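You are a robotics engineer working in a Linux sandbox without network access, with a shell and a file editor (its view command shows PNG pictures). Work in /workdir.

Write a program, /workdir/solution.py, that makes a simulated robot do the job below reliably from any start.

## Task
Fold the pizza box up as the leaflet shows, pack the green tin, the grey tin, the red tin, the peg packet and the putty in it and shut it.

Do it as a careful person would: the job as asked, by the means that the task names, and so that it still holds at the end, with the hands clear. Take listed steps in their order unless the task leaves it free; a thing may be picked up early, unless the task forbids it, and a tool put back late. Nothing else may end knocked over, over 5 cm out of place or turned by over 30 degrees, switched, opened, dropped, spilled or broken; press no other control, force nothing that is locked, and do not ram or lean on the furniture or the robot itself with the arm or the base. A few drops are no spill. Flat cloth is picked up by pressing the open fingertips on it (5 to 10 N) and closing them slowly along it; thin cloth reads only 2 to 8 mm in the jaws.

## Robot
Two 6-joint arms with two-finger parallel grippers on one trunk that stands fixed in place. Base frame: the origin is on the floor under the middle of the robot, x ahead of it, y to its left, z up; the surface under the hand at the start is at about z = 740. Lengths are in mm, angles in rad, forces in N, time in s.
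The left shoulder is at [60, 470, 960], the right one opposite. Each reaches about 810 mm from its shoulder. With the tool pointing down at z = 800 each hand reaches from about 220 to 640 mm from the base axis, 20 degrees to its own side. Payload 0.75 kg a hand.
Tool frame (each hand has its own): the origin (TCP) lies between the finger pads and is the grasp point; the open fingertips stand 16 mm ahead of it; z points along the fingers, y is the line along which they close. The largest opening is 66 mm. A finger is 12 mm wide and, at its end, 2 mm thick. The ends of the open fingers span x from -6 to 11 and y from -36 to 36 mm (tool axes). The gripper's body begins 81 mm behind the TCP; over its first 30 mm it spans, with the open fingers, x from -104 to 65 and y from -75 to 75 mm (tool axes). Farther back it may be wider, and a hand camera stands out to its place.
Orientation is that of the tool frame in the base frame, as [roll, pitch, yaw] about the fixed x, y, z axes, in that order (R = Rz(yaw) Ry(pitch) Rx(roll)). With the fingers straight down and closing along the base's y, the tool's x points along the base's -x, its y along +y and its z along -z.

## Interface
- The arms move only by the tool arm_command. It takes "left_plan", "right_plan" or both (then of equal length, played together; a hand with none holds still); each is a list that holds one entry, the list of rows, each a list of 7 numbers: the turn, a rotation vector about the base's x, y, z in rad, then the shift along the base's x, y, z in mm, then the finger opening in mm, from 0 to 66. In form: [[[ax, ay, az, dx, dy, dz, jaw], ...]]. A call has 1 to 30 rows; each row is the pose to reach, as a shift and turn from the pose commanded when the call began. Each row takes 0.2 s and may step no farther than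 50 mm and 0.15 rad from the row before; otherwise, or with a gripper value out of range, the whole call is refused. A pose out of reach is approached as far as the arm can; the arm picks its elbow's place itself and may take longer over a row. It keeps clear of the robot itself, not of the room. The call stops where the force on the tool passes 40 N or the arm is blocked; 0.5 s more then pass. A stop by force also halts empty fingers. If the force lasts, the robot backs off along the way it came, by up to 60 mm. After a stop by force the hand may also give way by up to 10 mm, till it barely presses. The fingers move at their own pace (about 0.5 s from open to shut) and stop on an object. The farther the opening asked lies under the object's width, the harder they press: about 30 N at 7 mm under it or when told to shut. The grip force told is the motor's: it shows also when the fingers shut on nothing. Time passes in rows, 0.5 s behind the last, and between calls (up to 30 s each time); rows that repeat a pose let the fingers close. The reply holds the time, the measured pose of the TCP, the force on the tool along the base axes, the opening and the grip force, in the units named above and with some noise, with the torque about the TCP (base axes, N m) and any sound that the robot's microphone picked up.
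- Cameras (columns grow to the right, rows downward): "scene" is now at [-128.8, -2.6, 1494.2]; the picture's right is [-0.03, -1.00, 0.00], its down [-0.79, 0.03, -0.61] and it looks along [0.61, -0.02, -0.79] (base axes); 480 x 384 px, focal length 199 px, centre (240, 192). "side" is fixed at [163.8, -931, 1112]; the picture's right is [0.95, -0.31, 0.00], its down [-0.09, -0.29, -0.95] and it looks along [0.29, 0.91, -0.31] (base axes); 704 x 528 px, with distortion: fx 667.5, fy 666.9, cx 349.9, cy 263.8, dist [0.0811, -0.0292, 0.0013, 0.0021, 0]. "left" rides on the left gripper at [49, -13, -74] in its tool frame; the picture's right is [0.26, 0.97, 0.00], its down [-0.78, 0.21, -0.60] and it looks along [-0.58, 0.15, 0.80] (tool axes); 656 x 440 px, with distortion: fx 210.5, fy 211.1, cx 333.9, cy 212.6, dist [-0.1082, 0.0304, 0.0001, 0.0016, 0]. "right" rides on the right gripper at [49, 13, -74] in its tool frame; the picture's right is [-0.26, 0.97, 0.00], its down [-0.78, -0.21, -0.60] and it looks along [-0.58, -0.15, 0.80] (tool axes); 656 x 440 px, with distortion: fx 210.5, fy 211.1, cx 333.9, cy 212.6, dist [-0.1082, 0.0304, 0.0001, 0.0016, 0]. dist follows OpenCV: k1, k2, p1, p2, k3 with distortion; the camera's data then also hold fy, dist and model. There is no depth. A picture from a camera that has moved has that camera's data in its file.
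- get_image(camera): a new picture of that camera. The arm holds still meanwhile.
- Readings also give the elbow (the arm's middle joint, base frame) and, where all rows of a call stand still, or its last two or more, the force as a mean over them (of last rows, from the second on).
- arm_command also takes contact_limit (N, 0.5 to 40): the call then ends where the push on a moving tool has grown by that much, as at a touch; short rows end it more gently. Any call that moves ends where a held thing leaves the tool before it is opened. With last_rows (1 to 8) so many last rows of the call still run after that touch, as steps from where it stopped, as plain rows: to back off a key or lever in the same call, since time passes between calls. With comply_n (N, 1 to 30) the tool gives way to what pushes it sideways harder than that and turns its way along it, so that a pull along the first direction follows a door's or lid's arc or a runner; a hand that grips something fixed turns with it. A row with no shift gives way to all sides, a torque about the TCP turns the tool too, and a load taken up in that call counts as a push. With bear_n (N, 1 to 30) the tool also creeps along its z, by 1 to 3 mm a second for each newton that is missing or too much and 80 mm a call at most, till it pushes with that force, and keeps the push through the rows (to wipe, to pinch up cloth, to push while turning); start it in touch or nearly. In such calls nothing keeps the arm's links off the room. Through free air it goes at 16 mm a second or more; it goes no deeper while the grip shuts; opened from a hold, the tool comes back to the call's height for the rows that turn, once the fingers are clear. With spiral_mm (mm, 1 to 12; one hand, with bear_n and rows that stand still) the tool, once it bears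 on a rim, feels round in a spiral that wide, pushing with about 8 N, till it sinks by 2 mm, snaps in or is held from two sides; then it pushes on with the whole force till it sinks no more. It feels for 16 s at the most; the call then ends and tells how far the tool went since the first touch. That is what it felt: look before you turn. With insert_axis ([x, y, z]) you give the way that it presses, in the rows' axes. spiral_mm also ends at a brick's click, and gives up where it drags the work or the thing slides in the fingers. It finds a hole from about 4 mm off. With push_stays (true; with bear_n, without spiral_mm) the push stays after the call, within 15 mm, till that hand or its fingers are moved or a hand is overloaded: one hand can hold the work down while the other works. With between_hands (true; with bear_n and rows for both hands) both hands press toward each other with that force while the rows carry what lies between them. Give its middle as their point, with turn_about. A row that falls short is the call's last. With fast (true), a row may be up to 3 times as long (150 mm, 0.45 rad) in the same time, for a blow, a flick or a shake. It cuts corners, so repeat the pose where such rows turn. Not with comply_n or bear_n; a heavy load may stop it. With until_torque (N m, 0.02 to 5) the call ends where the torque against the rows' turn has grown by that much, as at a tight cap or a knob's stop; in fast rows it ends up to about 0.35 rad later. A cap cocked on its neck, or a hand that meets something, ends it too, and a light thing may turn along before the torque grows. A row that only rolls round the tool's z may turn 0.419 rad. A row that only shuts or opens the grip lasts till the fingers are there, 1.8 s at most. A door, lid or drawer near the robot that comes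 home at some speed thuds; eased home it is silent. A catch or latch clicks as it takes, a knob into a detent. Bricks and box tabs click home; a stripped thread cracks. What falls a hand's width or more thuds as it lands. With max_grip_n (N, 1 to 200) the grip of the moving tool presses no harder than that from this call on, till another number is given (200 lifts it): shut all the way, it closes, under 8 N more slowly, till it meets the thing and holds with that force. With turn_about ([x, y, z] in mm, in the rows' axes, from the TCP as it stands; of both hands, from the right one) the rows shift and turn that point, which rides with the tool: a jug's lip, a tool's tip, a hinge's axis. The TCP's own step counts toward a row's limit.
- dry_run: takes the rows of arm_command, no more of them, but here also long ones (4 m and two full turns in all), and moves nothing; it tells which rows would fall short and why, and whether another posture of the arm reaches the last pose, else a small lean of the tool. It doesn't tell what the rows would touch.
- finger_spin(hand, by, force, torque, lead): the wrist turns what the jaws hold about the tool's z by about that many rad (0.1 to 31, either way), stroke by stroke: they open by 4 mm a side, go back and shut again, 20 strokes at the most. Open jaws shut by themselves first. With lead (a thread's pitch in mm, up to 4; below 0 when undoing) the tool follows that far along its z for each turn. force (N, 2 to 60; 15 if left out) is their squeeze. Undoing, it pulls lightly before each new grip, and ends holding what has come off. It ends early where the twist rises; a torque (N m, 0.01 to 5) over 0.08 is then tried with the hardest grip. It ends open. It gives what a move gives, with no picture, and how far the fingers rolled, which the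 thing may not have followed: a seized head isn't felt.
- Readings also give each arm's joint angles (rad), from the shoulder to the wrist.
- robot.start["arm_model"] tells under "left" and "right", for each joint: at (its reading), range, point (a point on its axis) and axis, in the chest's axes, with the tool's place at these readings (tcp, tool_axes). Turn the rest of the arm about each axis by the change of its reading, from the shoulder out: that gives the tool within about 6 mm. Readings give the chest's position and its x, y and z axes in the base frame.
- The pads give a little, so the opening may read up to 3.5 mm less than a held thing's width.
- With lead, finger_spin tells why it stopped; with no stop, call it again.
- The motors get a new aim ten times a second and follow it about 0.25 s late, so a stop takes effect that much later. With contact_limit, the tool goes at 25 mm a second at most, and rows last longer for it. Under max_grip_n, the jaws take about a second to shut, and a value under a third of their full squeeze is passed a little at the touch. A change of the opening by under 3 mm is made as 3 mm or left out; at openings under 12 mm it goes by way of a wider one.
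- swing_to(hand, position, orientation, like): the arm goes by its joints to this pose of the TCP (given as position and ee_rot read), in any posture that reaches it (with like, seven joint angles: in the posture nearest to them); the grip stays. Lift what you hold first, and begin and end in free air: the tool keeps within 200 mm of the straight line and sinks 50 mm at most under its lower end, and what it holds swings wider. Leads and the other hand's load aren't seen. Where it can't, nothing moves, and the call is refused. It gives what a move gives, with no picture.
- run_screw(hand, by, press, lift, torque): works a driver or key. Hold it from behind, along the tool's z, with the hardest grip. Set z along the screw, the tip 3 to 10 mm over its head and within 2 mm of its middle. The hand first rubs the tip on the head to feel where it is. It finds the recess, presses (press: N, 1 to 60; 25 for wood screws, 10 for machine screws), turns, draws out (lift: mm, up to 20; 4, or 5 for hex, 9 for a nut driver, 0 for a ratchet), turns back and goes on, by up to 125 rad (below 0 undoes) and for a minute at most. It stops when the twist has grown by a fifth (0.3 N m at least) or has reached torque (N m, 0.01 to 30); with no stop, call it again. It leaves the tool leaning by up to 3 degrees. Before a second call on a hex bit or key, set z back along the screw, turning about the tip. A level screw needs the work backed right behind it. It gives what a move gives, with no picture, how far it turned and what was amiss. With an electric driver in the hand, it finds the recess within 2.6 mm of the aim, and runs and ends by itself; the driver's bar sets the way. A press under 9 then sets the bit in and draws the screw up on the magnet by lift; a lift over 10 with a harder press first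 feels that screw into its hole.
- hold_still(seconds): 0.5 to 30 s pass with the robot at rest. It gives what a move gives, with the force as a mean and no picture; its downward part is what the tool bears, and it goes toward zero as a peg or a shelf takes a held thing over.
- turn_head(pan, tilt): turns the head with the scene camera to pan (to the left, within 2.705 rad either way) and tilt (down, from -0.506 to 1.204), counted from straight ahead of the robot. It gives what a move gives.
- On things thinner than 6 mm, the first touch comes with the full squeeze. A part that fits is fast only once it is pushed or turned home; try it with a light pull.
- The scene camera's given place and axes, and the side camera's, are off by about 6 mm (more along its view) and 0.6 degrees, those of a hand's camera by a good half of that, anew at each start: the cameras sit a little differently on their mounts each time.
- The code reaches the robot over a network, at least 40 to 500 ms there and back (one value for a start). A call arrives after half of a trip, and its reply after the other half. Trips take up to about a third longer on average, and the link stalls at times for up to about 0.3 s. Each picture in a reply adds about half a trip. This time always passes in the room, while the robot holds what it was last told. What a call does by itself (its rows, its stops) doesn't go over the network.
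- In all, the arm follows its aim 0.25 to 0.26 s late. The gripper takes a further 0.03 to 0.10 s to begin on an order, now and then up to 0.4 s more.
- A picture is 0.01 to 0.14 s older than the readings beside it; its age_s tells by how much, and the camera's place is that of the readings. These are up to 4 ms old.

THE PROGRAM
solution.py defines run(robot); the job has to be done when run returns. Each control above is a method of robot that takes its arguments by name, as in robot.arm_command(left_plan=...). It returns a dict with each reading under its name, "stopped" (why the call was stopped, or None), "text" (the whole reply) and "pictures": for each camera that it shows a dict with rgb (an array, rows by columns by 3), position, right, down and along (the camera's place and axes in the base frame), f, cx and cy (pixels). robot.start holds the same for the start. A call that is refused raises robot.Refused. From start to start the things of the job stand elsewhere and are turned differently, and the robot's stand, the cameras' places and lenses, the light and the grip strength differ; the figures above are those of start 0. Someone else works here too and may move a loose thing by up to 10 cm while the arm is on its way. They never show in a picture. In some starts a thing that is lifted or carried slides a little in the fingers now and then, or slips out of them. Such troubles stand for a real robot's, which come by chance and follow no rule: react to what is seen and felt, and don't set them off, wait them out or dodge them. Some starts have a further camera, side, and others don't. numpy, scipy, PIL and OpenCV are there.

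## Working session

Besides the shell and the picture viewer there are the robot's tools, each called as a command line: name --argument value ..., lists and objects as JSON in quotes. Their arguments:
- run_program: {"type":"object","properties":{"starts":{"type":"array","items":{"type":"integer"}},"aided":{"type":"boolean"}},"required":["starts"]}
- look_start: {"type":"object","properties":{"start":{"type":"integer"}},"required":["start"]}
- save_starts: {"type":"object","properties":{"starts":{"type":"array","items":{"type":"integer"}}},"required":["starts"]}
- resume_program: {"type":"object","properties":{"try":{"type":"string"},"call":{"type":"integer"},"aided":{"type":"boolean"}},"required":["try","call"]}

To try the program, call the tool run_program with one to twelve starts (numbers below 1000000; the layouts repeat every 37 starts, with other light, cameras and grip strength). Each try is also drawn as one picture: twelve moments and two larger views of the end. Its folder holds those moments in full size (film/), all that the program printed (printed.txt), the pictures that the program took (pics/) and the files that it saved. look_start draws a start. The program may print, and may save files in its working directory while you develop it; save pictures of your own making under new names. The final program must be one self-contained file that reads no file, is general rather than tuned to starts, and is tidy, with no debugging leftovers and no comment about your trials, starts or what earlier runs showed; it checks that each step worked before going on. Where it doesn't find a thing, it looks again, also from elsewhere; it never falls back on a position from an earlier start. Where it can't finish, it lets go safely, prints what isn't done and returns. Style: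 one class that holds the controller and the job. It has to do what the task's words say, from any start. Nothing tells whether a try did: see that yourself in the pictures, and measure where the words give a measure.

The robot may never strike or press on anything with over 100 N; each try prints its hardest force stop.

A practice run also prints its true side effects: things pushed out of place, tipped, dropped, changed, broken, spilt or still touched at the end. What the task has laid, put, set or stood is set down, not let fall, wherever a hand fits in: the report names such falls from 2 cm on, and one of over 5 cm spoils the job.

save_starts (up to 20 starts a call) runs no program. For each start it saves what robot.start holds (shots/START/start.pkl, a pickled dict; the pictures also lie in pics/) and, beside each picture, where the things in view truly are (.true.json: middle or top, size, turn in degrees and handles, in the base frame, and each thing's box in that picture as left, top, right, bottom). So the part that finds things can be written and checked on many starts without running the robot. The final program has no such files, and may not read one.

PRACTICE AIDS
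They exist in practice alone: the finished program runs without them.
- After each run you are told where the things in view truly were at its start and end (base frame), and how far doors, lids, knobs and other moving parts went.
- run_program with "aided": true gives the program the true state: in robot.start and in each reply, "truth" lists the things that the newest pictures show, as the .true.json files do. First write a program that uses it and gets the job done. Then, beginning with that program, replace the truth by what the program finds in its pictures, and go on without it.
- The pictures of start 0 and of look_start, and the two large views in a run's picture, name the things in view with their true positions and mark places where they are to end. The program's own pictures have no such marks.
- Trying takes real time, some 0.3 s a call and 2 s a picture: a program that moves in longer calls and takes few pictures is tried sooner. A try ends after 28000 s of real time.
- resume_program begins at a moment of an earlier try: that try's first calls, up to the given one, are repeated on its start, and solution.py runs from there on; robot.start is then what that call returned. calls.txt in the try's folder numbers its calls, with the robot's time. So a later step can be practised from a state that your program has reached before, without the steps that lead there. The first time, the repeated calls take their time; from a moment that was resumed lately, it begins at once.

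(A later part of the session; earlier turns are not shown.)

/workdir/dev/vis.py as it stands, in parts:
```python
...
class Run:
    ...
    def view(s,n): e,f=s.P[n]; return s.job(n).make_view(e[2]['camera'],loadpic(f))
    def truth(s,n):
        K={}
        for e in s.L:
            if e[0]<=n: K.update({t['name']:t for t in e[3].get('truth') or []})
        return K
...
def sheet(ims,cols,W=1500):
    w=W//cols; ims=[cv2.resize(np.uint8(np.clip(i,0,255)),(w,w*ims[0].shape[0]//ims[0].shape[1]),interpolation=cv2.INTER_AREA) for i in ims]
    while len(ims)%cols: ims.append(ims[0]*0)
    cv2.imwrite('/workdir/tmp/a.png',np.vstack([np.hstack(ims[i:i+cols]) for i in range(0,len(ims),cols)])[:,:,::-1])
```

```bash
cd /workdir && cat src/40_job.py
```

```text
    # ------------------------------------------------------------ placing the box
    def drag_blank(self):
        """Slide the blank under two fingertips. The wrists lean outward, so that they don't jam."""
        paths, stages = {}, np.linspace(self.place, self.goal, 6)
        for hand, spot in zip(HANDS, ((0, 70, 2), (60, -205, 2))):
            track = [apply(on_table(stage), spot) for stage in stages]
            lean = turn_deg(np.cross(UP, track[0] - self.arms[hand].shoulder), 22) @ tool()
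            drag = 3.5 * unit(track[-1] - track[0]) - 5.5 * UP
            way = [(track[0] + 8 * UP, 0 * UP), (track[0], -4 * UP), *product(track, [drag])]
            paths[hand] = [stop(point, self.reachable(hand, pose(lean, point))[:3, :3], 0, push, UP)
                           for point, push in way]
        self.travel({hand: path[0] for hand, path in paths.items()}, BASE)
        self.move(paths, 45, BASE)

    def drag_box(self):
        """Slide the box by its front wall."""
        self.travel({"left": stop((0, EAR_V, 14), tool(), 30)})
        self.pinch("left", "front wall")
        self.move({"left": [stop((0, EAR_V, 14), tool(), 0, -UP)]}, 45, on_table(self.goal))
        self.grip("left", 30)

    def straighten(self, shift=15.0, degrees=5.0):
        """Slide the box to where it should be, unless it is within these bounds of that."""
        for patience in (1, 1, 1.2, 1.4, 1.6, 2):
            error = (self.goal - self.place) / patience
            if np.hypot(*error[:2]) < shift and abs(error[2]) < np.radians(degrees):
                return
            if self.angles["inner"] > 70:
                self.drag_box()
            else:
                self.drag_blank()
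            self.place = self.place + 0.9 * (self.goal - self.place)
            self.dbg("dragged", "left", "right")
            self.move({hand: [self.raised(hand, 0), self.raised(hand, 20)] for hand in HANDS}, 50)
            self.locate()
        raise RuntimeError("the box doesn't slide into place")

    def lay_out(self):
        """Bring the blank to where it is folded, with nothing in the way."""
        self.make_room()
        self.locate()
        self.straighten(8, 2)
        self.make_room()

    # ------------------------------------------------------------ folding in general
    def begin_fold(self, *creases):
        """Make sure that the box is in place, and note which creases are about to move."""
        self.straighten()
        self.loose = creases

    def set_crease(self, seconds):
        """Hold a fold for a while, so that the card springs back less."""
        self.robot.hold_still(seconds=seconds)

    def check_fold(self, name, least):
        """Look at the box, and make sure that a crease stays folded by at least this angle."""
        self.locate(*self.loose)
        if self.angles[name] < least:
            raise RuntimeError(f"the {name} stands at only {self.angles[name]:.0f} degrees")

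    def check_pinch(self, hand, name):
        """Make sure that the shut fingers hold card."""
        self.dbg("pinch " + name, hand)
        if not 0.8 < self.gap(hand) < 12:
            raise RuntimeError(f"the {name} isn't between the fingers")

    def pinch(self, hand, name):
        """Shut the fingers on a panel."""
        self.grip(hand, 0)
        self.check_pinch(hand, name)

    def hold_floor(self, **waiting):
        """Press the floor down with the left hand, clear of the back wall and the lid."""
        self.hold_down("left", (0, -35), tool(-90, 0, 25), 27, **waiting)

    def on_panel(self, name, point, rotation, jaw=0.0, push=(0, 0, 0), **angles):
        """A waypoint given on the flat blank, carried along with a panel as it is folded."""
        frame = panel_frames({**self.angles, **angles})[name]
        return carried(frame, stop(point, rotation, jaw, push))

    @staticmethod
    def on_arc(crease, out, radius, angle, rotation, jaw, inward=0.0, onward=0.0, sink=0.0):
        """The outer fingertip on an arc about a crease, pushing toward it and along the arc."""
        radial, along = cos(angle) * out + sin(angle) * UP, cos(angle) * UP - sin(angle) * out
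        return stop(crease + radius * radial - sink * UP, rotation, jaw,
                    onward * along - inward * radial, out)

    # ------------------------------------------------------------ the sides and their ears
    def on_side(self, s, radius, angle, inward=0.0, onward=0.0, sink=1.0, jaw=OPEN):
        """The outer fingertip on an arc about the foot of the far (s = 1) or near (s = -1) side."""
        foot, rotation = (s * SIDE_U, -20, 0), turn_deg(UP, -8 * s) @ tool(90, 6 * s, -32)
        return self.on_arc(foot, s * FAR, radius, angle, rotation, jaw, inward, onward, sink)

    def pry_side(self, s):
        """Press a fingertip against the edge of a side that lies flat and lift it by friction,
        so far that it no longer springs back to the table."""
        arc = partial(self.on_side, s)
        force, brace = (25, 6) if s > 0 else (27, -10)
        self.hold_down("left", (-28, 28), tool(-90, -10 * s, 28), force, (brace, 0),
                       right=arc(62, 0, sink=-8))
        self.move({"right": [arc(62, 0, 0, -2), arc(53, 0, 2, -2.5), arc(53, 0, 7, -2.5)]}, 20)
        self.move({"right": [arc(52, 0, 18, -1.5)]})
        self.dbg("loaded", "right", "left")
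        self.move({"right": [arc(52, 10, 18, 7)]}, 6)
        self.move({"right": [arc(52, 20, 18, 9.5), arc(52, 31, 17, 9.5)]}, 20)
        self.dbg("lifted", "right", "left")
        if np.hypot(*self.lag("right")[:2]) > 9:
            if s < 0:  # work farther from the robot's stand, which can hold the hand off the table
                self.goal = np.minimum(self.goal + 8 * FAR, WORK_PLACE + 16 * FAR)
            raise RuntimeError(f"the fingertip slid off the {SIDES[s]} side")
        self.move({"right": [arc(52, 24, 10, 3), arc(52, 14, 2, -1), arc(60, 14), arc(64, 14),
                             arc(62, 0, sink=-4)]}, 60)
        self.let_up("left")

    def fold_side(self, s):
        """Get a fingertip under a side and bend it so far over that it springs back to upright."""
        name, arc = f"{SIDES[s]} side", partial(self.on_side, s)
        self.begin_fold(name)
        start = max(0, self.angles[name] - 18)
        if self.angles[name] < 6:
            self.pry_side(s)
        self.hold_down("left", (5 * s, 36), tool(-90 - 20 * s, -12 * s, 28), 27, (9 * s, 0),
                       right=arc(62, start, sink=-8))
        self.move({"right": [arc(62, start, 0, -2), arc(53, start, 1, -2),
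                             arc(53, start, 6, -2)]}, 20)
        self.move({"right": [arc(53, max(angle, start), push, 3, sink=9)
                             for angle, push in ((20, 7), (32, 6), (45, 5), (60, 3), (75, 1))]}, 40)
        self.dbg("75", "right")
        self.move({"right": [arc(43, angle, 0, push, jaw=36)
                             for angle, push in ((90, 3), (110, 3), (130, 3), (142, 9))]}, 40)
        self.set_crease(15)
        self.dbg("135", "left", "right")
        self.move({"right": [arc(43, angle, jaw=36) for angle in (135, 110, 85, 72)]
                   + [arc(85, 80, jaw=36)]}, 50)
        self.angles.update({name: 84, f"{SIDES[s]} front ear": -11, f"{SIDES[s]} back ear": -11})
        self.let_up("left")
        self.check_fold(name, 84 if start < 50 else 82)
        self.goal = WORK_PLACE

    def fold_ear(self, s, end):
        """Pinch a side's front or back ear and turn it inward; the other hand holds the box."""
        name, hand = f"{SIDES[s]} {end} ear", "left" if end == "front" else "right"
        e = HANDS[hand]

        def at(angle, jaw=0.0, height=36):
            spin = turn_deg(UP, s * e * angle)
            crease = (s * (SIDE_U + 33 * cos(self.angles[f"{SIDES[s]} side"])), e * EAR_V, height)
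            return stop(crease + spin @ (0, e * 36, 0), spin @ tool(-90 * s * e), jaw)

        if self.angles[name] >= 50:
            return
        self.begin_fold(name)
        start = 15 * max(-1, round(self.angles[name] / 15) - 1)
        if end == "front":
            self.hold_down("right", (-12 * s, -75), tool(0, 0, -27), 20, left=at(start, 50))
        else:
            on_wall = partial(stop, (25 - 25 * s, EAR_V, 10), tool())
            self.travel({"right": at(start, 50), "left": on_wall(36)})
            self.grip("left", 0)
            self.move({"left": [on_wall(0, -15 * UP)]})
        self.pinch(hand, name)
        self.move({hand: [at(angle) for angle in range(start + 15, 151, 15)]}, 80)
        self.check_pinch(hand, name)
        self.set_crease(8)
        self.move({hand: [at(130), at(110), at(90), at(88, 24), at(88, 24, 80)]}, 80)
        self.angles[name] = 85
        if end == "front":
            self.let_up("right")
        else:
            self.move({"left": [self.raised("left", 0)]})
            self.grip("left", 36)
            self.let_up("left")
        self.check_fold(name, 50)

    # ------------------------------------------------------------ the front wall
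    def on_front(self, radius, angle, inward=0.0, onward=0.0, sink=0.5, lean=35):
        """The outer fingertip on an arc about the foot of the front wall."""
        foot, rotation = (FRONT_U, WALL_V, 0), tool(0, 0, lean)
        return self.on_arc(foot, FRONT, radius, angle, rotation, 40, inward, onward, sink)

    @staticmethod
    def astride(v, w, lean, jaw=64):
        """The open hand astride the front wall, placed by the fingertip outside the box."""
        return stop((FRONT_U, v, w), tool(0, 0, lean), jaw, finger=FRONT)

    @staticmethod
    def pliers(v, w, jaw, lean=-6):
        """The open hand astride the front wall, with a fingertip pressing on the inner wall."""
        return stop((FRONT_U, v, w), tool(0, 0, lean), jaw, (0, -1.5 * (jaw > 50), -5), -FRONT)

    def lift_front(self):
        """Pry the front up by its edge, get a fingertip under it and crease its foot."""
        arc, steep = self.on_front, partial(self.on_front, lean=8)
        meet = [steep(119, 0, 0, -1), steep(110, 0, 3, -1.5), steep(110, 0, 6, -1.5)]
        self.move({"left": meet}, 20)
        self.move({"left": [steep(109, 7, 8, 1.2, 0), steep(108, 16, 8, 2, 0), steep(116, 15),
                            steep(122, 10), steep(119, 0, sink=-4)]}, 50)
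        self.move({"left": meet}, 20)
        self.dbg("under", "left")
        self.move({"left": [arc(*way) for way in (
            (109, 3, 5, 0.5, 0, 25), (108, 9, 5, 1, 0, 35), (107, 20, 5, 2.5, 1, 35),
            (106, 33, 4, 3.5, 1, 33), (106, 45, 3, 2.5, 1, 30), (106, 60, 2, 2, 1, 28),
            (104, 75, 1, 2, 1, 26), (103, 88, 0, 2, 1, 26))]}, 50)
        self.dbg("90", "left")
        self.move({"left": [arc(107, 70), arc(110, 50), arc(112, 32), arc(125, 28)]}, 70)
        self.dbg("rest", "left")

    def crease_front(self):
        """Pinch the inner wall and crease it, stand the front upright and bend it over the ears."""
        def held(wall, inner, jaw=0.0, reach=35):
            first, second = (cos(angle) * FRONT + sin(angle) * UP for angle in (wall, inner))
            position = (FRONT_U, WALL_V, CARD / 2) + WALL_H * first + reach * second
            return stop(position, tool(0, 0, 90 - inner), jaw)

        def over(angle, jaw, onward):
            return self.on_arc((FRONT_U, EAR_V, WALL_H + CARD / 2), FRONT, 33, 90 + angle,
                               tool(0, 0, angle / 5), jaw, 0, onward)

        self.move({"left": [held(35, 44, 50, 72), held(35, 44, 50)]}, 60)
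        if self.grip("left", 0) < 0.8:  # work farther from the table's edge, where a tip can catch
            self.goal = np.maximum(self.goal - (3, 12, 0), WORK_PLACE - (9, 36, 0))
        self.check_pinch("left", "inner wall")
        self.move({"left": [held(45, inner) for inner in (65, 85, 102)]}, 60)
        self.dbg("creased", "left")
        self.move({"left": [held(wall, 102) for wall in (60, 75, 89)]}, 50)
        self.dbg("up", "left")
        for angle, force in ((15, 1), (35, 3), (60, 5), (85, 5)):
            self.move({"left": [over(angle, 30, force)]}, 40)
            self.dbg("over %d" % angle, "left")
        self.move({"left": [over(85, 0, 5), self.pliers(58, 57, 0, -7),
                            self.pliers(58, 57, 64, -7)]}, 30)
        self.dbg("open", "left")
        self.move({"left": [self.pliers(59, 45, 60)]}, 30)

    def seat_tabs(self):
        """Squeeze the double wall, lifting it where the tabs jam on the floor. Then lean the
        hand, so that one finger draws the tabs down into their slots."""
        self.grip("left", 0)
        for height in (17, 20, 23):
            if self.gap("left") > 11:
                self.dbg("jammed", "left")
                self.move({"left": [stop((FRONT_U, 90, height), tool(0, 0, -4), 0, 2 * UP)]}, 30)
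        for lean in (-7, -12, -16):
            self.dbg("squeezed", "left")
            if self.sounds.count("click") < 2:
                self.move({"left": [stop((FRONT_U, 92, 14), tool(0, 0, lean), 0, -4 * UP)]}, 30)
        self.grip("left", 30)
        self.move({"left": [stop((FRONT_U, EAR_V, w), tool(), jaw)
                            for w, jaw in ((15, 34), (80, OPEN), (110, OPEN))]}, 60)

    def fold_front(self):
        """Raise the front wall and fold its inner wall over the ears, down into the box.
        A front that is already creased, but has sprung open, is gathered up from outside."""
        creased = self.angles["top"] > 30
        self.begin_fold("front")
        ready = self.astride(148, 28, 35) if creased else self.on_front(120, 0, sink=-9, lean=8)
        self.hold_down("right", (-25, -40), tool(0, -5, -38), 26, (0, 2), left=ready)
        if creased:
            for way in ((125, 30, 35), (112, 35, 33), (100, 40, 30), (101, 45, 0, 42)):
                self.move({"left": [self.astride(*way)]}, 40)
                self.dbg("astride", "left")
        else:
            self.lift_front()
            self.crease_front()
        self.move({"left": [self.pliers(64, 34, 52), self.pliers(68, 27, 42),
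                            stop((FRONT_U, 86, 16), tool(0, 0, -4), 39, -4 * UP)]}, 30)
        self.dbg("pliers", "left")
        self.sounds = []
        self.seat_tabs()
        self.let_up("right")
        self.angles.update(front=90, top=80, inner=100)
        self.check_fold("front", 80)

    def lock_front(self):
        """Press the front wall down from above, and make sure that its tabs have clicked home."""
        def press(height, force=0.0):
            return stop((0, EAR_V - 1, height), tool(-90), OPEN, -force * UP)

        if "click" not in self.sounds:
            self.travel({"left": stop((FRONT_U, 90, 18), tool(), 39)})
            self.seat_tabs()
        self.travel({"left": press(WALL_H + 10)})
        self.move({"left": [press(WALL_H + 2), press(WALL_H + 2, 27)]}, 30)
        self.set_crease(6)
        self.dbg("pressed", "left")
        self.let_up("left")
        self.angles.update(top=90, inner=90)
        if "click" not in self.sounds:
            raise RuntimeError("the tabs haven't clicked home")

    # ------------------------------------------------------------ the back wall and the lid
    def raise_back(self):
        """Tip the box toward its front, so that the right hand gets round the end of the lid.
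        Then lift the lid by that end until the back wall is creased."""
        def on_wall(tilt, jaw=0.0):
            tipped = about(turn_deg(-FAR, tilt), WALL_V * FRONT)
            return carried(tipped, stop((0, EAR_V, 14), tool(), jaw))

        def on_end(back, lean, jaw=0.0, depth=28):
            held = apply(panel_frames({"back": back})["flap"], (0, depth - FLAP_END_V, CARD / 2))
            return stop(held, tool(0, 0, -lean), jaw)

        self.begin_fold("back", "lid")
        self.travel({"left": on_wall(0, 36), "right": on_end(12, 60, OPEN, -45)})
        self.grip("left", 0)
        for tilt in (6, 10, 14):
            self.move({"left": [on_wall(tilt)]}, 30)
            self.dbg("tilted", "left")
        self.move({"right": [on_end(14, 60, OPEN)]}, 80)
        self.dbg("round", "right")
        self.grip("right", 14)
        self.move({"left": [on_wall(0)]}, 30)
        self.grip("left", 36)
        self.dbg("down", "left", "right")
        self.hold_floor()
        self.move({"right": [on_end(26, 62, 14)]}, 60)
        self.pinch("right", "flap")
        for back in (40, 55, 70, 88):
            self.move({"right": [on_end(back - 7, 97 - back), on_end(back, 90 - back)]}, 80)
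            self.dbg("up", "right")
        self.set_crease(8)
        self.move({"right": [on_end(back, 90 - back) for back in range(82, 51, -6)]}, 80)
        self.grip("right", 50)
        self.move({"right": [on_end(52, 38, 50, -20)]}, 80)
        self.angles.update(back=29, lid=-3, flap=-1)
        self.let_up("left")
        self.check_fold("back", 12)

    def fold_wing(self, s):
        """Pinch a wing of the lid and bend it so far over that it springs back to square."""
        name, rotation = f"{SIDES[s]} wing", turn_deg(UP, 4 + 18 * s) @ tool(90 + 90 * s, 0, -90)

        def at(angle, jaw=0.0, v=-297):
            return self.on_panel(name, (s * (WING_U + 37.5 - s / 2), v, CARD / 2), rotation, jaw,
                                 (0, -2 * (jaw == 0), 0), **{name: angle})

        self.begin_fold(name, "back", "flap")
        start = self.angles[name]
        end = 158 if start < 70 else np.clip(158 + (92 - start) / FOLD_KEPT, 158, 170)
        self.hold_floor(right=at(start, OPEN, -400))
        self.move({"right": [at(start, OPEN)]})
        self.pinch("right", name)
        self.move({"right": [at(angle) for angle in np.linspace(start, end, 14)]}, 70)
        self.dbg("turned", "right")
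        self.set_crease(10)
        self.move({"right": [at(angle) for angle in (135, 120, 105, 90)]}, 70)
        self.grip("right", 24)
        self.move({"right": [at(90, 24, -400)]})
        self.angles[name] = 89
        self.let_up("left")
        self.check_fold(name, 88.5 if start < 70 else 86)

    def fold_flap(self):
        """Pinch the flap at the end of the lid and crease it; it has to stay in the fingers."""
        def at(angle, jaw=0.0, depth=27):
            point = (0, depth - FLAP_END_V, CARD / 2)
            return self.on_panel("flap", point, tool(0, 0, -90), jaw, flap=angle)

        if self.angles["flap"] > 45:
            return
        self.begin_fold("back")
        self.hold_floor(right=at(0, OPEN, -30))
        self.move({"right": [at(0, OPEN)]})
        self.pinch("right", "flap")
        self.move({"right": [at(angle) for angle in range(0, 121, 12)]}, 70)
        self.check_pinch("right", "flap")
        self.set_crease(8)
        self.move({"right": [at(angle) for angle in (105, 90, 72)]}, 70)
        self.grip("right", 40)
        self.move({"right": [at(72, 40, -40)]})
        self.angles["flap"] = 70
        self.let_up("left")
        self.locate("back")

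    def on_lid(self, back, lid, reach, lean, jaw=0.0, force=0.0, gap=0.0):
        """A fingertip on the outside of the lid, this far from its hinge, with these two folds."""
        touch = self.on_panel("lid", (0, -TOP_V - reach, -gap), DOWN, 0, force * UP,
                              back=back, lid=lid)
        return stop(touch.pose[:3, 3], tool(0, 0, -lean), jaw, touch.push, FRONT)

    def swing_lid(self):
        """Push the lid over from behind until its wings are between the sides, while the left
        hand holds the box by its front wall."""
        def hook(v, w, jaw=20, force=0.0):
            return stop((0, v, w), tool(0, 0, 45), jaw, -force * UP, -FRONT)

        behind = partial(self.on_lid, self.angles["back"], self.angles["lid"], lean=60, gap=20)
        self.travel({"left": hook(81, 62, 36), "right": behind(215)})
        self.move({"left": [hook(82, 50, 36), hook(84.5, 49, 20, 2), hook(84.5, 49, 20, 7)]}, 30)
        self.move({"right": [behind(165)]}, 80)
        rise = [self.on_lid(max(back, self.angles["back"]), max(lid, self.angles["lid"]), *rest)
                for back, lid, *rest in (
                    (40, 0, 165, 62), (55, 0, 160, 62), (70, 0, 130, 58), (86, 0, 58, 50, OPEN, 1),
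                    (90, 15, 58, 45, OPEN, 5), (90, 30, 58, 38, OPEN, 5),
                    (90, 45, 58, 34, OPEN, 5), (90, 56, 58, 33, OPEN, 4))]
        self.move({"right": rise}, 50)
        self.dbg("up", "left", "right")
        if self.lag("right")[1] < -7:
            self.move({"right": rise[::-1]}, 50)
            self.angles.update(back=50, lid=20)
            raise RuntimeError("a wing catches on the side")
        self.move({"left": [hook(84.5, 50, 24), hook(90, 62, 24), hook(128, 70, 0),
                            hook(122, 135, 0)]}, 60)
        self.dbg("left away", "right")
        self.move({"right": [self.on_lid(90, 67, 58, 33, OPEN, 2)]}, 30)
        self.dbg("down", "right")

    def tuck_flap(self):
        """Bend the flap inward and guide it behind the front wall as the lid sinks."""
        def on_flap(lid, flap, force):
            touch = self.on_panel("flap", (0, -FLAP_V - 26, 0), DOWN, 0, force * UP,
                                  back=90, lid=lid, flap=flap)
            return stop(touch.pose[:3, 3], tool(0, 0, 50), 0, touch.push)

        for flap, force in ((60, 0), (75, 1), (95, 2), (118, 4)):
            self.move({"left": [on_flap(67, flap, force)]}, 40)
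            self.dbg("tuck", "left", "right")
        for lid, flap in ((74, 114), (81, 108)):
            self.move({"left": [on_flap(lid, flap, 4)],
                       "right": [self.on_lid(90, lid, 58, 31, OPEN, 8)]}, 30)
            self.dbg("in", "left", "right")
        self.move({"left": [stop((0, 130, 80), tool(0, 0, 50))]}, 40)
        self.dbg("left away", "right")

    def shut(self):
        """Swing the lid over, tuck its flap in, press it home and see that it stays shut."""
        self.locate()
        self.begin_fold("lid", "back")
        self.swing_lid()
        self.tuck_flap()
        self.move({"right": [self.on_lid(90, 91, 58, 30, OPEN, 12)]}, 30)
        self.dbg("home", "right")
        self.set_crease(10)
        self.dbg("home", "right")
        self.let_up("right")
        self.move({"right": [self.raised("right", 130)]})
        self.dbg("free", "right")
        self.angles.update(back=88, lid=93, flap=87)
        self.check_fold("lid", 85)

    # ------------------------------------------------------------ the job
    def steps(self):
        """The steps of the job in the leaflet's order, each with its title."""
        def both(title, fold, *arguments):
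            return [(f"the {SIDES[s]} {title}", partial(fold, s, *arguments)) for s in SIDES]

        return [("finding the blank", self.survey),
                ("laying the blank out", self.lay_out),
                *both("side", self.fold_side),
                *both("front ear", self.fold_ear, "front"),
                ("the front wall", self.fold_front),
                ("locking the front wall", self.lock_front),
                *both("back ear", self.fold_ear, "back"),
                ("the back wall", self.raise_back),
                *both("wing", self.fold_wing),
                ("the flap", self.fold_flap),
                *[(f"packing the {name}", partial(self.pack, name)) for name in THINGS],
                ("shutting the lid", self.shut)]

    def attempt(self, title, step, tries=8):
        """Do a step; after a setback let go, look and try again. Tell whether it got done."""
        setbacks = (RuntimeError, ValueError, self.robot.Refused)
        for arm in self.arms.values():
            arm.most_push = MOST_PUSH
        for retry in range(tries):
            try:
                if retry and step != self.survey:
                    self.locate(*self.loose)
                self.loose = ()
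                step()
                return True
            except setbacks as trouble:
                print(f"Trouble with {title}: {trouble}")
                with suppress(*setbacks):
                    self.let_go()
        return False

    def run(self):
        """Do the steps in their order as far as they work, and tell what is left."""
        steps = self.steps()
        while steps and self.attempt(*steps[0]):
            steps.pop(0)
        if steps:
            print("Not done: " + ", ".join(title for title, _ in steps))
        else:
            print("The box is folded, packed and shut.")
```

```bash
cd /workdir && cat src/30_vision.py
```

```text
    # ------------------------------------------------------------ looking
    def make_view(self, name, picture):
        """A picture with its lens, the camera's told pose and the maps that the fits work on."""
        colour = cv2.GaussianBlur(np.asarray(picture["rgb"], np.float32), (0, 0), 0.7)
        total = colour.sum(2)
        tan = (colour[..., 0] - colour[..., 2]) / (total + 20)
        limit = np.where(np.abs(tan) < 0.1, 0.4, 0.12) * np.percentile(total, 90)
        dark = (total < limit).astype(np.uint8)
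        dark = cv2.dilate(cv2.morphologyEx(dark, cv2.MORPH_OPEN, np.ones((7, 7))), np.ones((7, 7)))
        left, _, right = np.linalg.svd(np.c_[picture["right"], picture["down"], picture["along"]])
        told = pose(left @ right, picture["position"])
        joints = None
        if name in HANDS:
            joints = self.nominal_joints(name, told @ inverse(camera_mount(name)))
        return SimpleNamespace(
            name=name, colour=colour, shade=shades(colour), tan=tan, dark=dark.astype(np.float32),
            told=told, joints=joints, dist=np.array(picture.get("dist", np.zeros(5)), float),
            lens=np.array([[picture["f"], 0, picture["cx"]],
                           [0, picture.get("fy", picture["f"]), picture["cy"]]], float))

    def look(self, name):
        """A new view from this camera."""
        return self.make_view(name, self.robot.get_image(camera=name)["pictures"][name])

    def look_from(self, station):
        """A view from each hand. A station gives each its x, y, height, yaw and leans."""
        goals = {}
        for hand, (x, y, height, *angles) in zip(HANDS, station):
            goal = pose(tool(*angles), (x, y, TABLE_Z + max(height, self.box_top() + 40)))
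            goals[hand] = stop_at(self.reachable(hand, goal), OPEN)
        self.travel(goals, BASE, linger=True)
        for hand in HANDS:
            if np.linalg.norm(self.lag(hand)) > 4:
                self.swing(hand, self.aim(hand))
        return [self.look(hand) for hand in HANDS]

    def camera(self, view):
        """The calibrated pose of the camera when it took this view."""
        error = self.errors[view.name]
        mount = pose(turn(error[-3:]), error[-6:-3])
        if view.name in HANDS:
            return self.tip_at(view.name, view.joints) @ camera_mount(view.name) @ mount
        return view.told @ mount

    # ------------------------------------------------------------ seeing the box
    def box(self):
        """The box frame."""
        return on_table(self.place)

    def rim(self):
        """Points round all panels as they are folded now, in the box frame."""
        return folded(self.angles, RIM.owners, RIM.points)

    def box_top(self):
        """The height of the box's highest edge."""
        return self.rim()[:, 2].max()

    def find_blank(self, views):
        """Place the flat blank roughly, by matching its shape to a plan view of card colour."""
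        cell, half = 5.0, 84
        grid = plan_grid((-150, -750), (900, 750), cell, CARD)
        x, y = grid[..., 0], grid[..., 1]
        votes, weights = np.zeros_like(x), np.zeros_like(x)
        for view in views:
            pixels, seen = project(view, self.camera(view), grid)
            seen &= (sample(view.dark, pixels) < 0.5) & (x > STAND_X - 40)
            tan = sample(view.tan, pixels)
            table = seen & (x < 620) & (np.abs(y + 100) < 300)
            if table.sum() > 500:
                white, card = np.percentile(tan[table], [15, 85])
                weight = seen * (0.3 if view.name in HANDS else 1.0)
                votes += weight * np.clip((tan - white) / max(card - white, 0.08) * 4 - 2.6, -1, 1)
                weights += weight
        plan = (votes / np.maximum(weights, 0.5)).astype(np.float32)
        span = np.arange(-half, half + 1) * cell
        local = np.stack(np.meshgrid(span, span, indexing="ij"), axis=-1)
        inside = on_blank(local).astype(np.float32)
        shape = 2.5 * inside - 1.5 * cv2.dilate(inside, np.ones((13, 13)))
        best = -np.inf
        for degrees in range(-60, 61, 2):
            spin = cv2.getRotationMatrix2D((half, half), degrees, 1)
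            score = cv2.matchTemplate(plan, cv2.warpAffine(shape, spin, shape.shape), cv2.TM_CCORR)
            if score.max() > best:
                best = score.max()
                i, j = np.unravel_index(score.argmax(), score.shape)
                self.place = np.array([x[i + half, 0], y[0, j + half], np.radians(degrees)])

    def edges(self, view, reach):
        """Points of the box's outline against the table, and where the view shows them,
        within so many pixels of where they are expected."""
        camera = inverse(self.box()) @ self.camera(view)
        eye, fold = camera[:3, 3], partial(folded, self.angles, RIM.owners)
        points, normals = fold(RIM.points), fold(RIM.normals, 0)
        tangents = fold(np.cross(UP, RIM.normals), 0)
        out = unit(np.cross(tangents, points - eye))
        out *= np.sign((out * normals).sum(1, keepdims=True))
        probes = cast(eye, points + out * np.reshape((-3, 0.5, 5), (3, 1, 1)))
        hidden = np.any([within(cast(eye, apply(frame, PANELS[name].outline)), probes)
                         for name, frame in panel_frames(self.angles).items()], axis=0)
        face = np.sign((out * np.cross(normals, tangents)).sum(1, keepdims=True))
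        flat = RIM.points + CARD / 2 * UP * face
        pixels, across, seen = image_normals(view, camera, fold(flat), out, tangents)
        seen &= hidden[0] & ~hidden[1] & ~hidden[2] & (sample(view.dark, pixels) < 0.5)
        pixels, across = pixels[seen], across[seen]
        offsets = np.arange(-reach - 3, reach + 3.01, 0.5)
        line = pixels[:, None] + across[:, None] * offsets[:, None]
        tan = sample(view.tan, line)
        white = np.abs(sample(view.shade[..., 2], line + 3 * across[:, None])) < 0.16
        strength = (tan[:, :-4] - tan[:, 4:]) * (white & (sample(view.dark, line) < 0.5))[:, 2:-2]
        offset, peak = strongest_step(strength, offsets[2:-2], reach)
        good = peak > 0.03
        return SimpleNamespace(
            view=view, sought=seen.sum(), owners=RIM.owners[seen][good], flat=flat[seen][good],
            pixels=(pixels + across * offset[:, None])[good], across=across[good])

    def edge_misfit(self, edges, place, points):
        """How many pixels the points of a box at this place lie from the edges seen."""
        shown = project(edges.view, inverse(on_table(place)) @ self.camera(edges.view), points)[0]
        return ((shown - edges.pixels) * edges.across).sum(1)

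    def calibrate(self, views):
        """Fit the arms' and cameras' errors and the blank's place to the blank's rim in all
        views; return for each view from a hand the share of the rim that fits."""
        names = list(self.errors)
        spread = np.concatenate([ARM_SPREAD if name in HANDS else CAMERA_SPREAD for name in names]
                                + [[200, 200, 1]])
        values = np.concatenate([self.errors[name] for name in names] + [self.place])
        ends = np.cumsum([len(self.errors[name]) for name in names])
        *parts, self.place = np.split(values, ends)  # these follow the values as they are fitted
        self.errors = dict(zip(names, parts))
        *slots, place_slots = np.split(np.arange(len(values)), ends)
        slots = dict(zip(names, slots))
        prior = np.r_[np.zeros(ends[-1]), self.place]
        own = {hand: [view for view in views if view.name == hand] for hand in HANDS}
        corners = {hand: fingertip_pixels(own[hand]) for hand in HANDS}

        def tip_misfit(view):
            mount = inverse(self.tip_at(view.name, view.joints)) @ self.camera(view)
            return (project(view, mount, TIP_CORNERS)[0] - corners[view.name]).ravel()

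        for reach in (30, 20, 12, 7, 4, 3, 3):
            found = [self.edges(view, max(3, reach / 4) if view.name == "scene" else reach)
                     for view in views]
            terms = [(partial(self.edge_misfit, edges, self.place, edges.flat),
                      np.r_[slots[edges.view.name], place_slots], 1.0, reach / 4)
                     for edges in found]
            terms += [(partial(tip_misfit, own[hand][0]), slots[hand], 8.0, reach)
                      for hand in HANDS]
            descend(values, prior, spread * np.sqrt(3 / reach), terms)
        return [((np.abs(term[0]()) < 1.5).sum() + 20) / (edges.sought + 20)
                for edges, term in zip(found, terms) if edges.view.name in HANDS]

    def survey(self):
        """Find the blank, look at it from several postures and calibrate both arms on it."""
        views = [self.look(name) for name in self.errors]
        self.find_blank(views)
        for hand in HANDS:
            self.swing(hand, shifted(self.tip(hand), (0, 0, -30)))
        stations = (  # v of each hand, then u, height, yaw and leans, mirrored for the right hand
            (110, -230, -10, 190, 0, -12, 10), (190, -120, 40, 130, -80, 0, 25),
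            (50, -290, 70, 140, -150, 12, 30), (150, -200, 90, 90, -60, -12, 35),
            (30, -300, 20, 100, 40, -18, 8), (180, -130, -20, 120, -30, 18, 15))
        for v_left, v_right, u, height, yaw, lean_u, lean_v in stations:
            goals = {}
            for (hand, s), v in zip(HANDS.items(), (v_left, v_right)):
                position = apply(self.box(), (u, v, height))
                position[0] = max(position[0], STAND_X + 100)
                goal = self.reachable(hand, pose(tool(s * yaw, lean_u, s * lean_v), position))
                goals[hand] = [stop_at(goal, OPEN)] * 2
            self.move(goals, frame=BASE)
            views += [self.look(hand) for hand in HANDS]
        views += self.look_from(BOX_STATION) + self.look_from(SEARCH_STATIONS[0])
        self.find_blank(views)
        fits = self.calibrate(views)
        self.dbg(f"calibrated {np.round(np.array(fits) * 100).astype(int)}")
        if min(fits) < 0.3:
            raise RuntimeError("the pictures of the blank disagree")

    def fit_box(self, views, moved):
        """Fit the box's place and fold angles to the views: roughly by the card-coloured area,
        then by its outline. Return the share of the outline that fits."""
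        grid = plan_grid((STAND_X, -420), (LEAFLET_X, 240), 3.0)
        plans = []
        for view in views:
            pixels, seen = project(view, self.camera(view), grid)
            warmth = sample(view.shade[..., 1] - view.shade[..., 2], pixels)
            votes = np.clip((warmth - 0.25) / 0.1, -1, 1) * seen * (sample(view.dark, pixels) < 0.5)
            plans.append((self.camera(view)[:3, 3] - TABLE_Z * UP, votes))
        prior = np.r_[self.place, list(self.angles.values())]
        spread = np.r_[30, 30, 0.15, [30 if name in moved else 3 if angle else 0.01
                                      for name, angle in self.angles.items()]]
        free = np.flatnonzero(spread > 0.01)

        def area_score(guess):
            frame = shifted(on_table(guess), -TABLE_Z * UP)
            panels = [apply(frame @ fold, PANELS[name].outline)
                      for name, fold in panel_frames(dict(zip(PANELS, guess[3:]))).items()]
            area = sum(covered(votes, grid, [cast(eye, panel) for panel in panels])
                       for eye, votes in plans)
            return area - 4 * (((guess - prior) / spread) ** 2).sum()

        def misfit(edges):
            points = folded(dict(zip(PANELS, values[3:])), edges.owners, edges.flat)
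            return self.edge_misfit(edges, values, points)

        steps = np.diag(spread)[[0, 1, 2] + [3 + list(PANELS).index(name) for name in moved]]
        values = climb(area_score, prior.copy(), steps, (0.3, 1, 0.3, 0.1, 0.1))[0]
        for reach in (12, 7, 4, 3):
            self.place, self.angles = values[:3].copy(), dict(zip(PANELS, values[3:]))
            found = [self.edges(view, reach) for view in views]
            descend(values, prior, spread / 3,
                    [(partial(misfit, edges), free, 1.0, reach / 3) for edges in found])
        self.place, self.angles = values[:3].copy(), dict(zip(PANELS, values[3:]))
        fitting = sum((np.abs(misfit(edges)) < 1.5).sum() for edges in found)
        return fitting / (sum(edges.sought for edges in found) + 10)

    def locate(self, *moved):
        """Measure the box's place and folds; the named creases may be far from what is expected."""
        views, place, angles, fits = self.look_from(BOX_STATION), self.place, self.angles, []
        for shift, share in product(GUESSES, (1, 0.5, 0.1) if moved else (1,)):
            self.place = place + shift
            self.angles = {**angles, **{name: share * angles[name] for name in moved}}
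            fit = self.fit_box(views, moved)
            if self.rim()[:, 2].min() < -20:  # no panel can lie under the table
                fit -= 0.15
            fits.append((fit, self.place, self.angles))
            if fit > 0.78:
                break
        fit, self.place, self.angles = max(fits, key=lambda entry: entry[0])
        if fit < 0.5:
            self.place, self.angles = place, angles
            raise RuntimeError("the box doesn't look as it should")

    # ------------------------------------------------------------ seeing the things
    def spot(self, name, view, low, high, bonus=0.0):
        """The place within these bounds that looks most like the thing, and how much so (0 to 1).
        Places near the middle of the bounds rank higher by the bonus."""
        thing, cell, margin = THINGS[name], 1.25, 40
        level = thing.size[2] - 5 * (not thing.round)
        grid = plan_grid(np.subtract(low, margin * cell), np.add(high, margin * cell), cell, level)
        eye = self.camera(view)[:3, 3]
        pixels, seen = project(view, self.camera(view), grid)
        seen &= unit(eye - grid)[..., 2] > 0.55
        like = sample(likeness(view, name), pixels) * seen
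        light, red, blue = (sample(view.shade[..., k], pixels) for k in range(3))
        if thing.round:
            plain = np.abs(light - cv2.GaussianBlur(light, (0, 0), 1.5)) < 0.08
            score = 1.7 * ring_mean(like * plain, cell, -1, 11) * roundness(light, cell, 12.8, 17)
        else:
            like = cv2.morphologyEx(like, cv2.MORPH_CLOSE, np.ones((9, 9)))
            score = ring_mean(like, cell, -1, 21) - 3 * ring_mean(like, cell, 42, 50)
        score -= 1.5 * ring_mean((blue - red > 0.4) & (light > -1.5) & (like < 0.5), cell, 35, 50)
        rank = score + bonus * (np.linalg.norm(grid - grid.mean((0, 1)), axis=2) < 20)
        rank = rank[margin:-margin, margin:-margin]
        best = tuple(np.add(np.unravel_index(rank.argmax(), rank.shape), margin))
        place = np.r_[grid[best][:2], 0.0]
        if thing.round:
            return place, score[best]
        near = tuple(slice(k - margin, k + margin + 1) for k in best)
        votes = (like - 0.45 * seen * (light > -1.7))[near]

        def filled(guess):
            top = top_face(name, guess)
            corners = cast(eye - TABLE_Z * UP, np.r_[top, top * (1, 1, 0)], level)
            return covered(votes, grid[near], [cv2.convexHull(corners.astype(np.float32))[:, 0]])

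        fits = [climb(filled, place + (0, 0, heading), np.diag([1, 1, 0.06]), (4, 2, 1, 0.4))
                for heading in (0, 1, 2)]
        return max(fits, key=lambda fit: fit[1])[0], score[best]

    def find(self, *names):
        """Find these things, from further stations where one isn't clearly seen."""
        scores = dict.fromkeys(names, DOUBTFUL)
        for station in SEARCH_STATIONS:
            sought = [name for name in names if scores[name] < SURE]
            if not sought:
                break
            for view, name in product(self.look_from(station), sought):
                place, score = self.spot(name, view, (STAND_X + 20, -500), (760, 360))
                if score > scores[name]:
                    self.things[name], scores[name] = place, score
        for name in names:
            if scores[name] == DOUBTFUL:
                self.things.pop(name, None)
                raise RuntimeError(f"the {name} is nowhere to be seen")
            self.dbg(f"spot {name} {self.things[name]} {scores[name]:.2f}", thing=name)

    def glance(self, hand, name, expected):
        """Look for a thing with the hand above it; tell whether it lies about as expected."""
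        place, score = self.spot(name, self.look(hand), expected[:2] - 110, expected[:2] + 110, 0.2)
        twist = (place[2] - expected[2] + np.pi / 2) % np.pi - np.pi / 2
        place[2] = expected[2] + (0 if THINGS[name].round else twist)
        self.things[name] = place if score >= SURE else expected
        self.dbg(f"glance {place} {score:.2f}", thing=name)
        if score >= SURE:
            return np.all(np.abs(place - expected) < (8, 8, 0.25))
        if score > 0.15 and np.hypot(*(place - expected)[:2]) < 18:
            return True  # it shows where it should, though glare blurs its outline
        self.find(name)
        return False
```

```bash
cd /workdir && cat dev/vis.py | head -120; ls runs/082_start108 runs/082_start108/film; grep -n "CHECKPOINT\|plan \|missed\|took\|again\|reach" runs/082_start108/out.txt | tail -40
```

```text
"""helpers to reload views + job state from a run"""
import sys; sys.path.insert(0,'/workdir/dev')
from devkit import *
import devkit
class Run:
    def __init__(s,pat):
        s.d=sorted(glob.glob(f'/workdir/runs/{pat}'))[0]; s.L=pickle.load(open(s.d+'/log.pkl','rb')); s.name=s.d.split('/')[-1]
        P=[e for e in s.L if e[1]=='get_image']; fs=sorted(glob.glob(s.d+'/pics/*.png'),key=lambda f:int(os.path.basename(f).split('_')[0]))[-len(P):]
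        s.P={e[0]:(e,f) for e,f in zip(P,fs)}; s.E={e[0]:e for e in s.L}
    def job(s,n):
        j=PizzaBoxJob.__new__(PizzaBoxJob); j.__dict__.update(pickle.loads(s.E[n][4])); j.dbg=lambda *a,**k:None; return j
    def view(s,n): e,f=s.P[n]; return s.job(n).make_view(e[2]['camera'],loadpic(f))
    def truth(s,n):
        K={}
        for e in s.L:
            if e[0]<=n: K.update({t['name']:t for t in e[3].get('truth') or []})
        return K
    def thing(s,n,name,j=None):
        t=s.truth(n)[name]; return devkit._tomine(j or s.job(n),[*t['centre'][:2],np.radians(t['yaw'])])
def sheet(ims,cols,W=1500):
    w=W//cols; ims=[cv2.resize(np.uint8(np.clip(i,0,255)),(w,w*ims[0].shape[0]//ims[0].shape[1]),interpolation=cv2.INTER_AREA) for i in ims]
    while len(ims)%cols: ims.append(ims[0]*0)
    cv2.imwrite('/workdir/tmp/a.png',np.vstack([np.hstack(ims[i:i+cols]) for i in range(0,len(ims),cols)])[:,:,::-1])
runs/082_start108:
built.py
calls.txt
ck_0.pkl
ck_1.pkl
ck_10.pkl
ck_11.pkl
ck_12.pkl
ck_13.pkl
ck_14.pkl
ck_15.pkl
ck_16.pkl
ck_2.pkl
ck_3.pkl
ck_4.pkl
ck_5.pkl
ck_6.pkl
ck_7.pkl
ck_8.pkl
ck_9.pkl
film
film.png
fits.pkl
log.pkl
out.txt
pics
printed.txt
solution.py

runs/082_start108/film:
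00_0s.png
01_32s.png
02_62s.png
03_107s.png
04_154s.png
05_223s.png
06_293s.png
07_423s.png
08_595s.png
09_783s.png
10_868s.png
11_922s.png
4:CHECKPOINT 0 call 31 t 43.1 real 50
11:[34] plan putty [ 508.6 -215.4    0.2] right lean 0 w 34.0 to [ 574. -235.    5.] cost 35 |
13:[38] took R [ 217.3 -216.9    4.1] e[ 0.7  0.6 -0.4] g33 f[5 2 6] |
16:[43] plan grey tin [509.   72.5   0. ] left lean 10 w 33.0 to [574.  155.    0.5] cost 44 |
18:[47] took L [177.7  65.3   4.7] e[-0.3 -0.4 -0.7] g31 f[0 0 5] |
36:CHECKPOINT 1 call 74 t 138.1 real 162
47:CHECKPOINT 2 call 107 t 224.6 real 263
54:CHECKPOINT 3 call 127 t 288.2 real 334
59:CHECKPOINT 4 call 139 t 327.9 real 382
64:CHECKPOINT 5 call 152 t 371.7 real 432
83:CHECKPOINT 6 call 181 t 438.3 real 520
86:CHECKPOINT 7 call 186 t 453.8 real 547
91:CHECKPOINT 8 call 201 t 496.0 real 608
96:CHECKPOINT 9 call 217 t 542.6 real 665
109:CHECKPOINT 10 call 243 t 603.0 real 736
114:CHECKPOINT 11 call 259 t 658.5 real 792
119:CHECKPOINT 12 call 274 t 708.6 real 850
124:CHECKPOINT 13 call 288 t 750.0 real 904
129:[296] plan green tin [574.   21.2   0. ] left lean 35 w 33.0 to [400.2  18.8   1. ] cost 72 | lid=3.3
131:[300] took L [234.6  30.4   6.6] e[-0.6 -0.8 -0.9] g31 f[-8  7  3] |
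134:CHECKPOINT 14 call 306 t 788.1 real 948
136:[306] plan grey tin [572.8 156.2   0. ] left lean 10 w 33.0 to [292.3   6.5   4.2] cost 60 |
138:[310] took L [227.5 167.1   4.5] e[-1.4 -0.5 -0.9] g31 f[-2  1  4] |
141:CHECKPOINT 15 call 316 t 810.5 real 972
143:[316] plan red tin [541.5 196.2   0. ] left lean 0 w 33.0 to [346.3   6.6   0. ] cost 52 |
145:[321] took L [195.9 207.8   2. ] e[ 0.2 -1.4 -2.5] g31 f[ 8 -4  4] |
148:CHECKPOINT 16 call 327 t 835.5 real 998
150:[327] plan peg packet [714.8 244.5   1.9] left lean 36 w 36.0 to [382.4 -53.3   2.6] cost 129 |
152:[331] missed L [378.5 246.8  40. ] e[ 7.9 -2.8 29.5] g0 f[-35   7  10] |
153:Trouble with packing the peg packet: the fingers missed the peg packet
156:[340] plan peg packet [715.  245.8   1.9] left lean 36 w 36.0 to [382.3 -53.4   2.6] cost 129 |
158:[344] missed L [378.5 248.2  37.9] e[ 8.1 -1.7 27.4] g0 f[-32   7  10] |
159:Trouble with packing the peg packet: the fingers missed the peg packet
162:[353] plan peg packet [715.4 246.    1.9] left lean 36 w 36.0 to [382.  -53.5   2.6] cost 129 |
164:[357] missed L [381.5 246.3  44.3] e[10.8 -3.1 33.7] g0 f[-31   6  11] |
165:Trouble with packing the peg packet: the fingers missed the peg packet
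168:[366] plan peg packet [715.2 245.3   1.9] left lean 36 w 36.0 to [382.1 -53.4   2.6] cost 130 |
170:[370] missed L [378.6 247.4  34.5] e[ 8.  -2.6 23.9] g0 f[-9  2  6] |
171:Trouble with packing the peg packet: the fingers missed the peg packet
```

```bash
cd /workdir && ./py <<'E'
from vis import *
R=Run('082_start108')
print([ (n,R.P[n][0][2]['camera']) for n in R.P if 320<n<345])
T=R.truth(340)
for k,v in T.items(): print(k,{a:b for a,b in v.items() if a in('centre','size','yaw','top')})
ims=[R.view(n).colour for n in R.P if 326<n<341]
sheet(ims,2)
E
```

```text
[(326, 'left'), (329, 'left'), (336, 'left'), (337, 'right'), (339, 'left'), (340, 'right'), (342, 'left')]
pizza box {'centre': [345.0, -14.0, 741.0], 'size': [183.0, 193.0, 3.0], 'yaw': -180.0}
green tin {'centre': [397.0, 16.0, 755.0], 'size': [33.0, 33.0, 24.0], 'yaw': -168.0}
pizza box inside {'top': [345.0, -16.0, 743.0], 'size': [156.0, 156.0], 'yaw': -180.0}
grey tin {'centre': [289.0, 3.0, 755.0], 'size': [33.0, 33.0, 24.0], 'yaw': -27.0}
red tin {'centre': [345.0, 5.0, 755.0], 'size': [33.0, 33.0, 24.0], 'yaw': 49.0}
peg packet {'centre': [712.0, 243.0, 749.0], 'size': [53.0, 36.0, 18.0], 'yaw': -71.0}
putty {'centre': [572.0, -240.0, 750.0], 'size': [58.0, 34.0, 20.0], 'yaw': 105.0}
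pizza box inner wall {'centre': [345.0, 76.0, 769.0]}
pizza box wall top {'centre': [345.0, 80.0, 795.0]}
pizza box front wall {'centre': [345.0, 83.0, 768.0]}
pizza box back wall {'centre': [381.0, -136.0, 753.0]}
pizza box left back ear {'centre': [408.0, -108.0, 768.0]}
pizza box left front ear {'centre': [407.0, 80.0, 768.0]}
pizza box lid {'centre': [346.0, -238.0, 810.0]}
pizza box right front ear {'centre': [283.0, 79.0, 768.0]}
pizza box left lid wing {'centre': [433.0, -231.0, 830.0]}
pizza box right lid wing {'centre': [259.0, -231.0, 830.0]}
pizza box lid flap {'centre': [346.0, -314.0, 876.0]}
pizza box left side {'centre': [437.0, -14.0, 768.0]}
pizza box right side {'centre': [254.0, -14.0, 768.0]}
pizza box right back ear {'centre': [283.0, -108.0, 768.0]}
pizza box leaflet {'centre': [730.0, -35.0, 873.0], 'size': [420.0, 193.0, 265.0], 'yaw': -90.0}
small gun {'centre': [445.0, 446.0, 747.0], 'size': [37.0, 14.0, 15.0], 'yaw': -90.0}
anchor locker {'centre': [507.0, 420.0, 747.0], 'size': [18.0, 18.0, 15.0], 'yaw': -90.0}
radome {'centre': [507.0, 475.0, 751.0], 'size': [18.0, 18.0, 22.0], 'yaw': -90.0}
```

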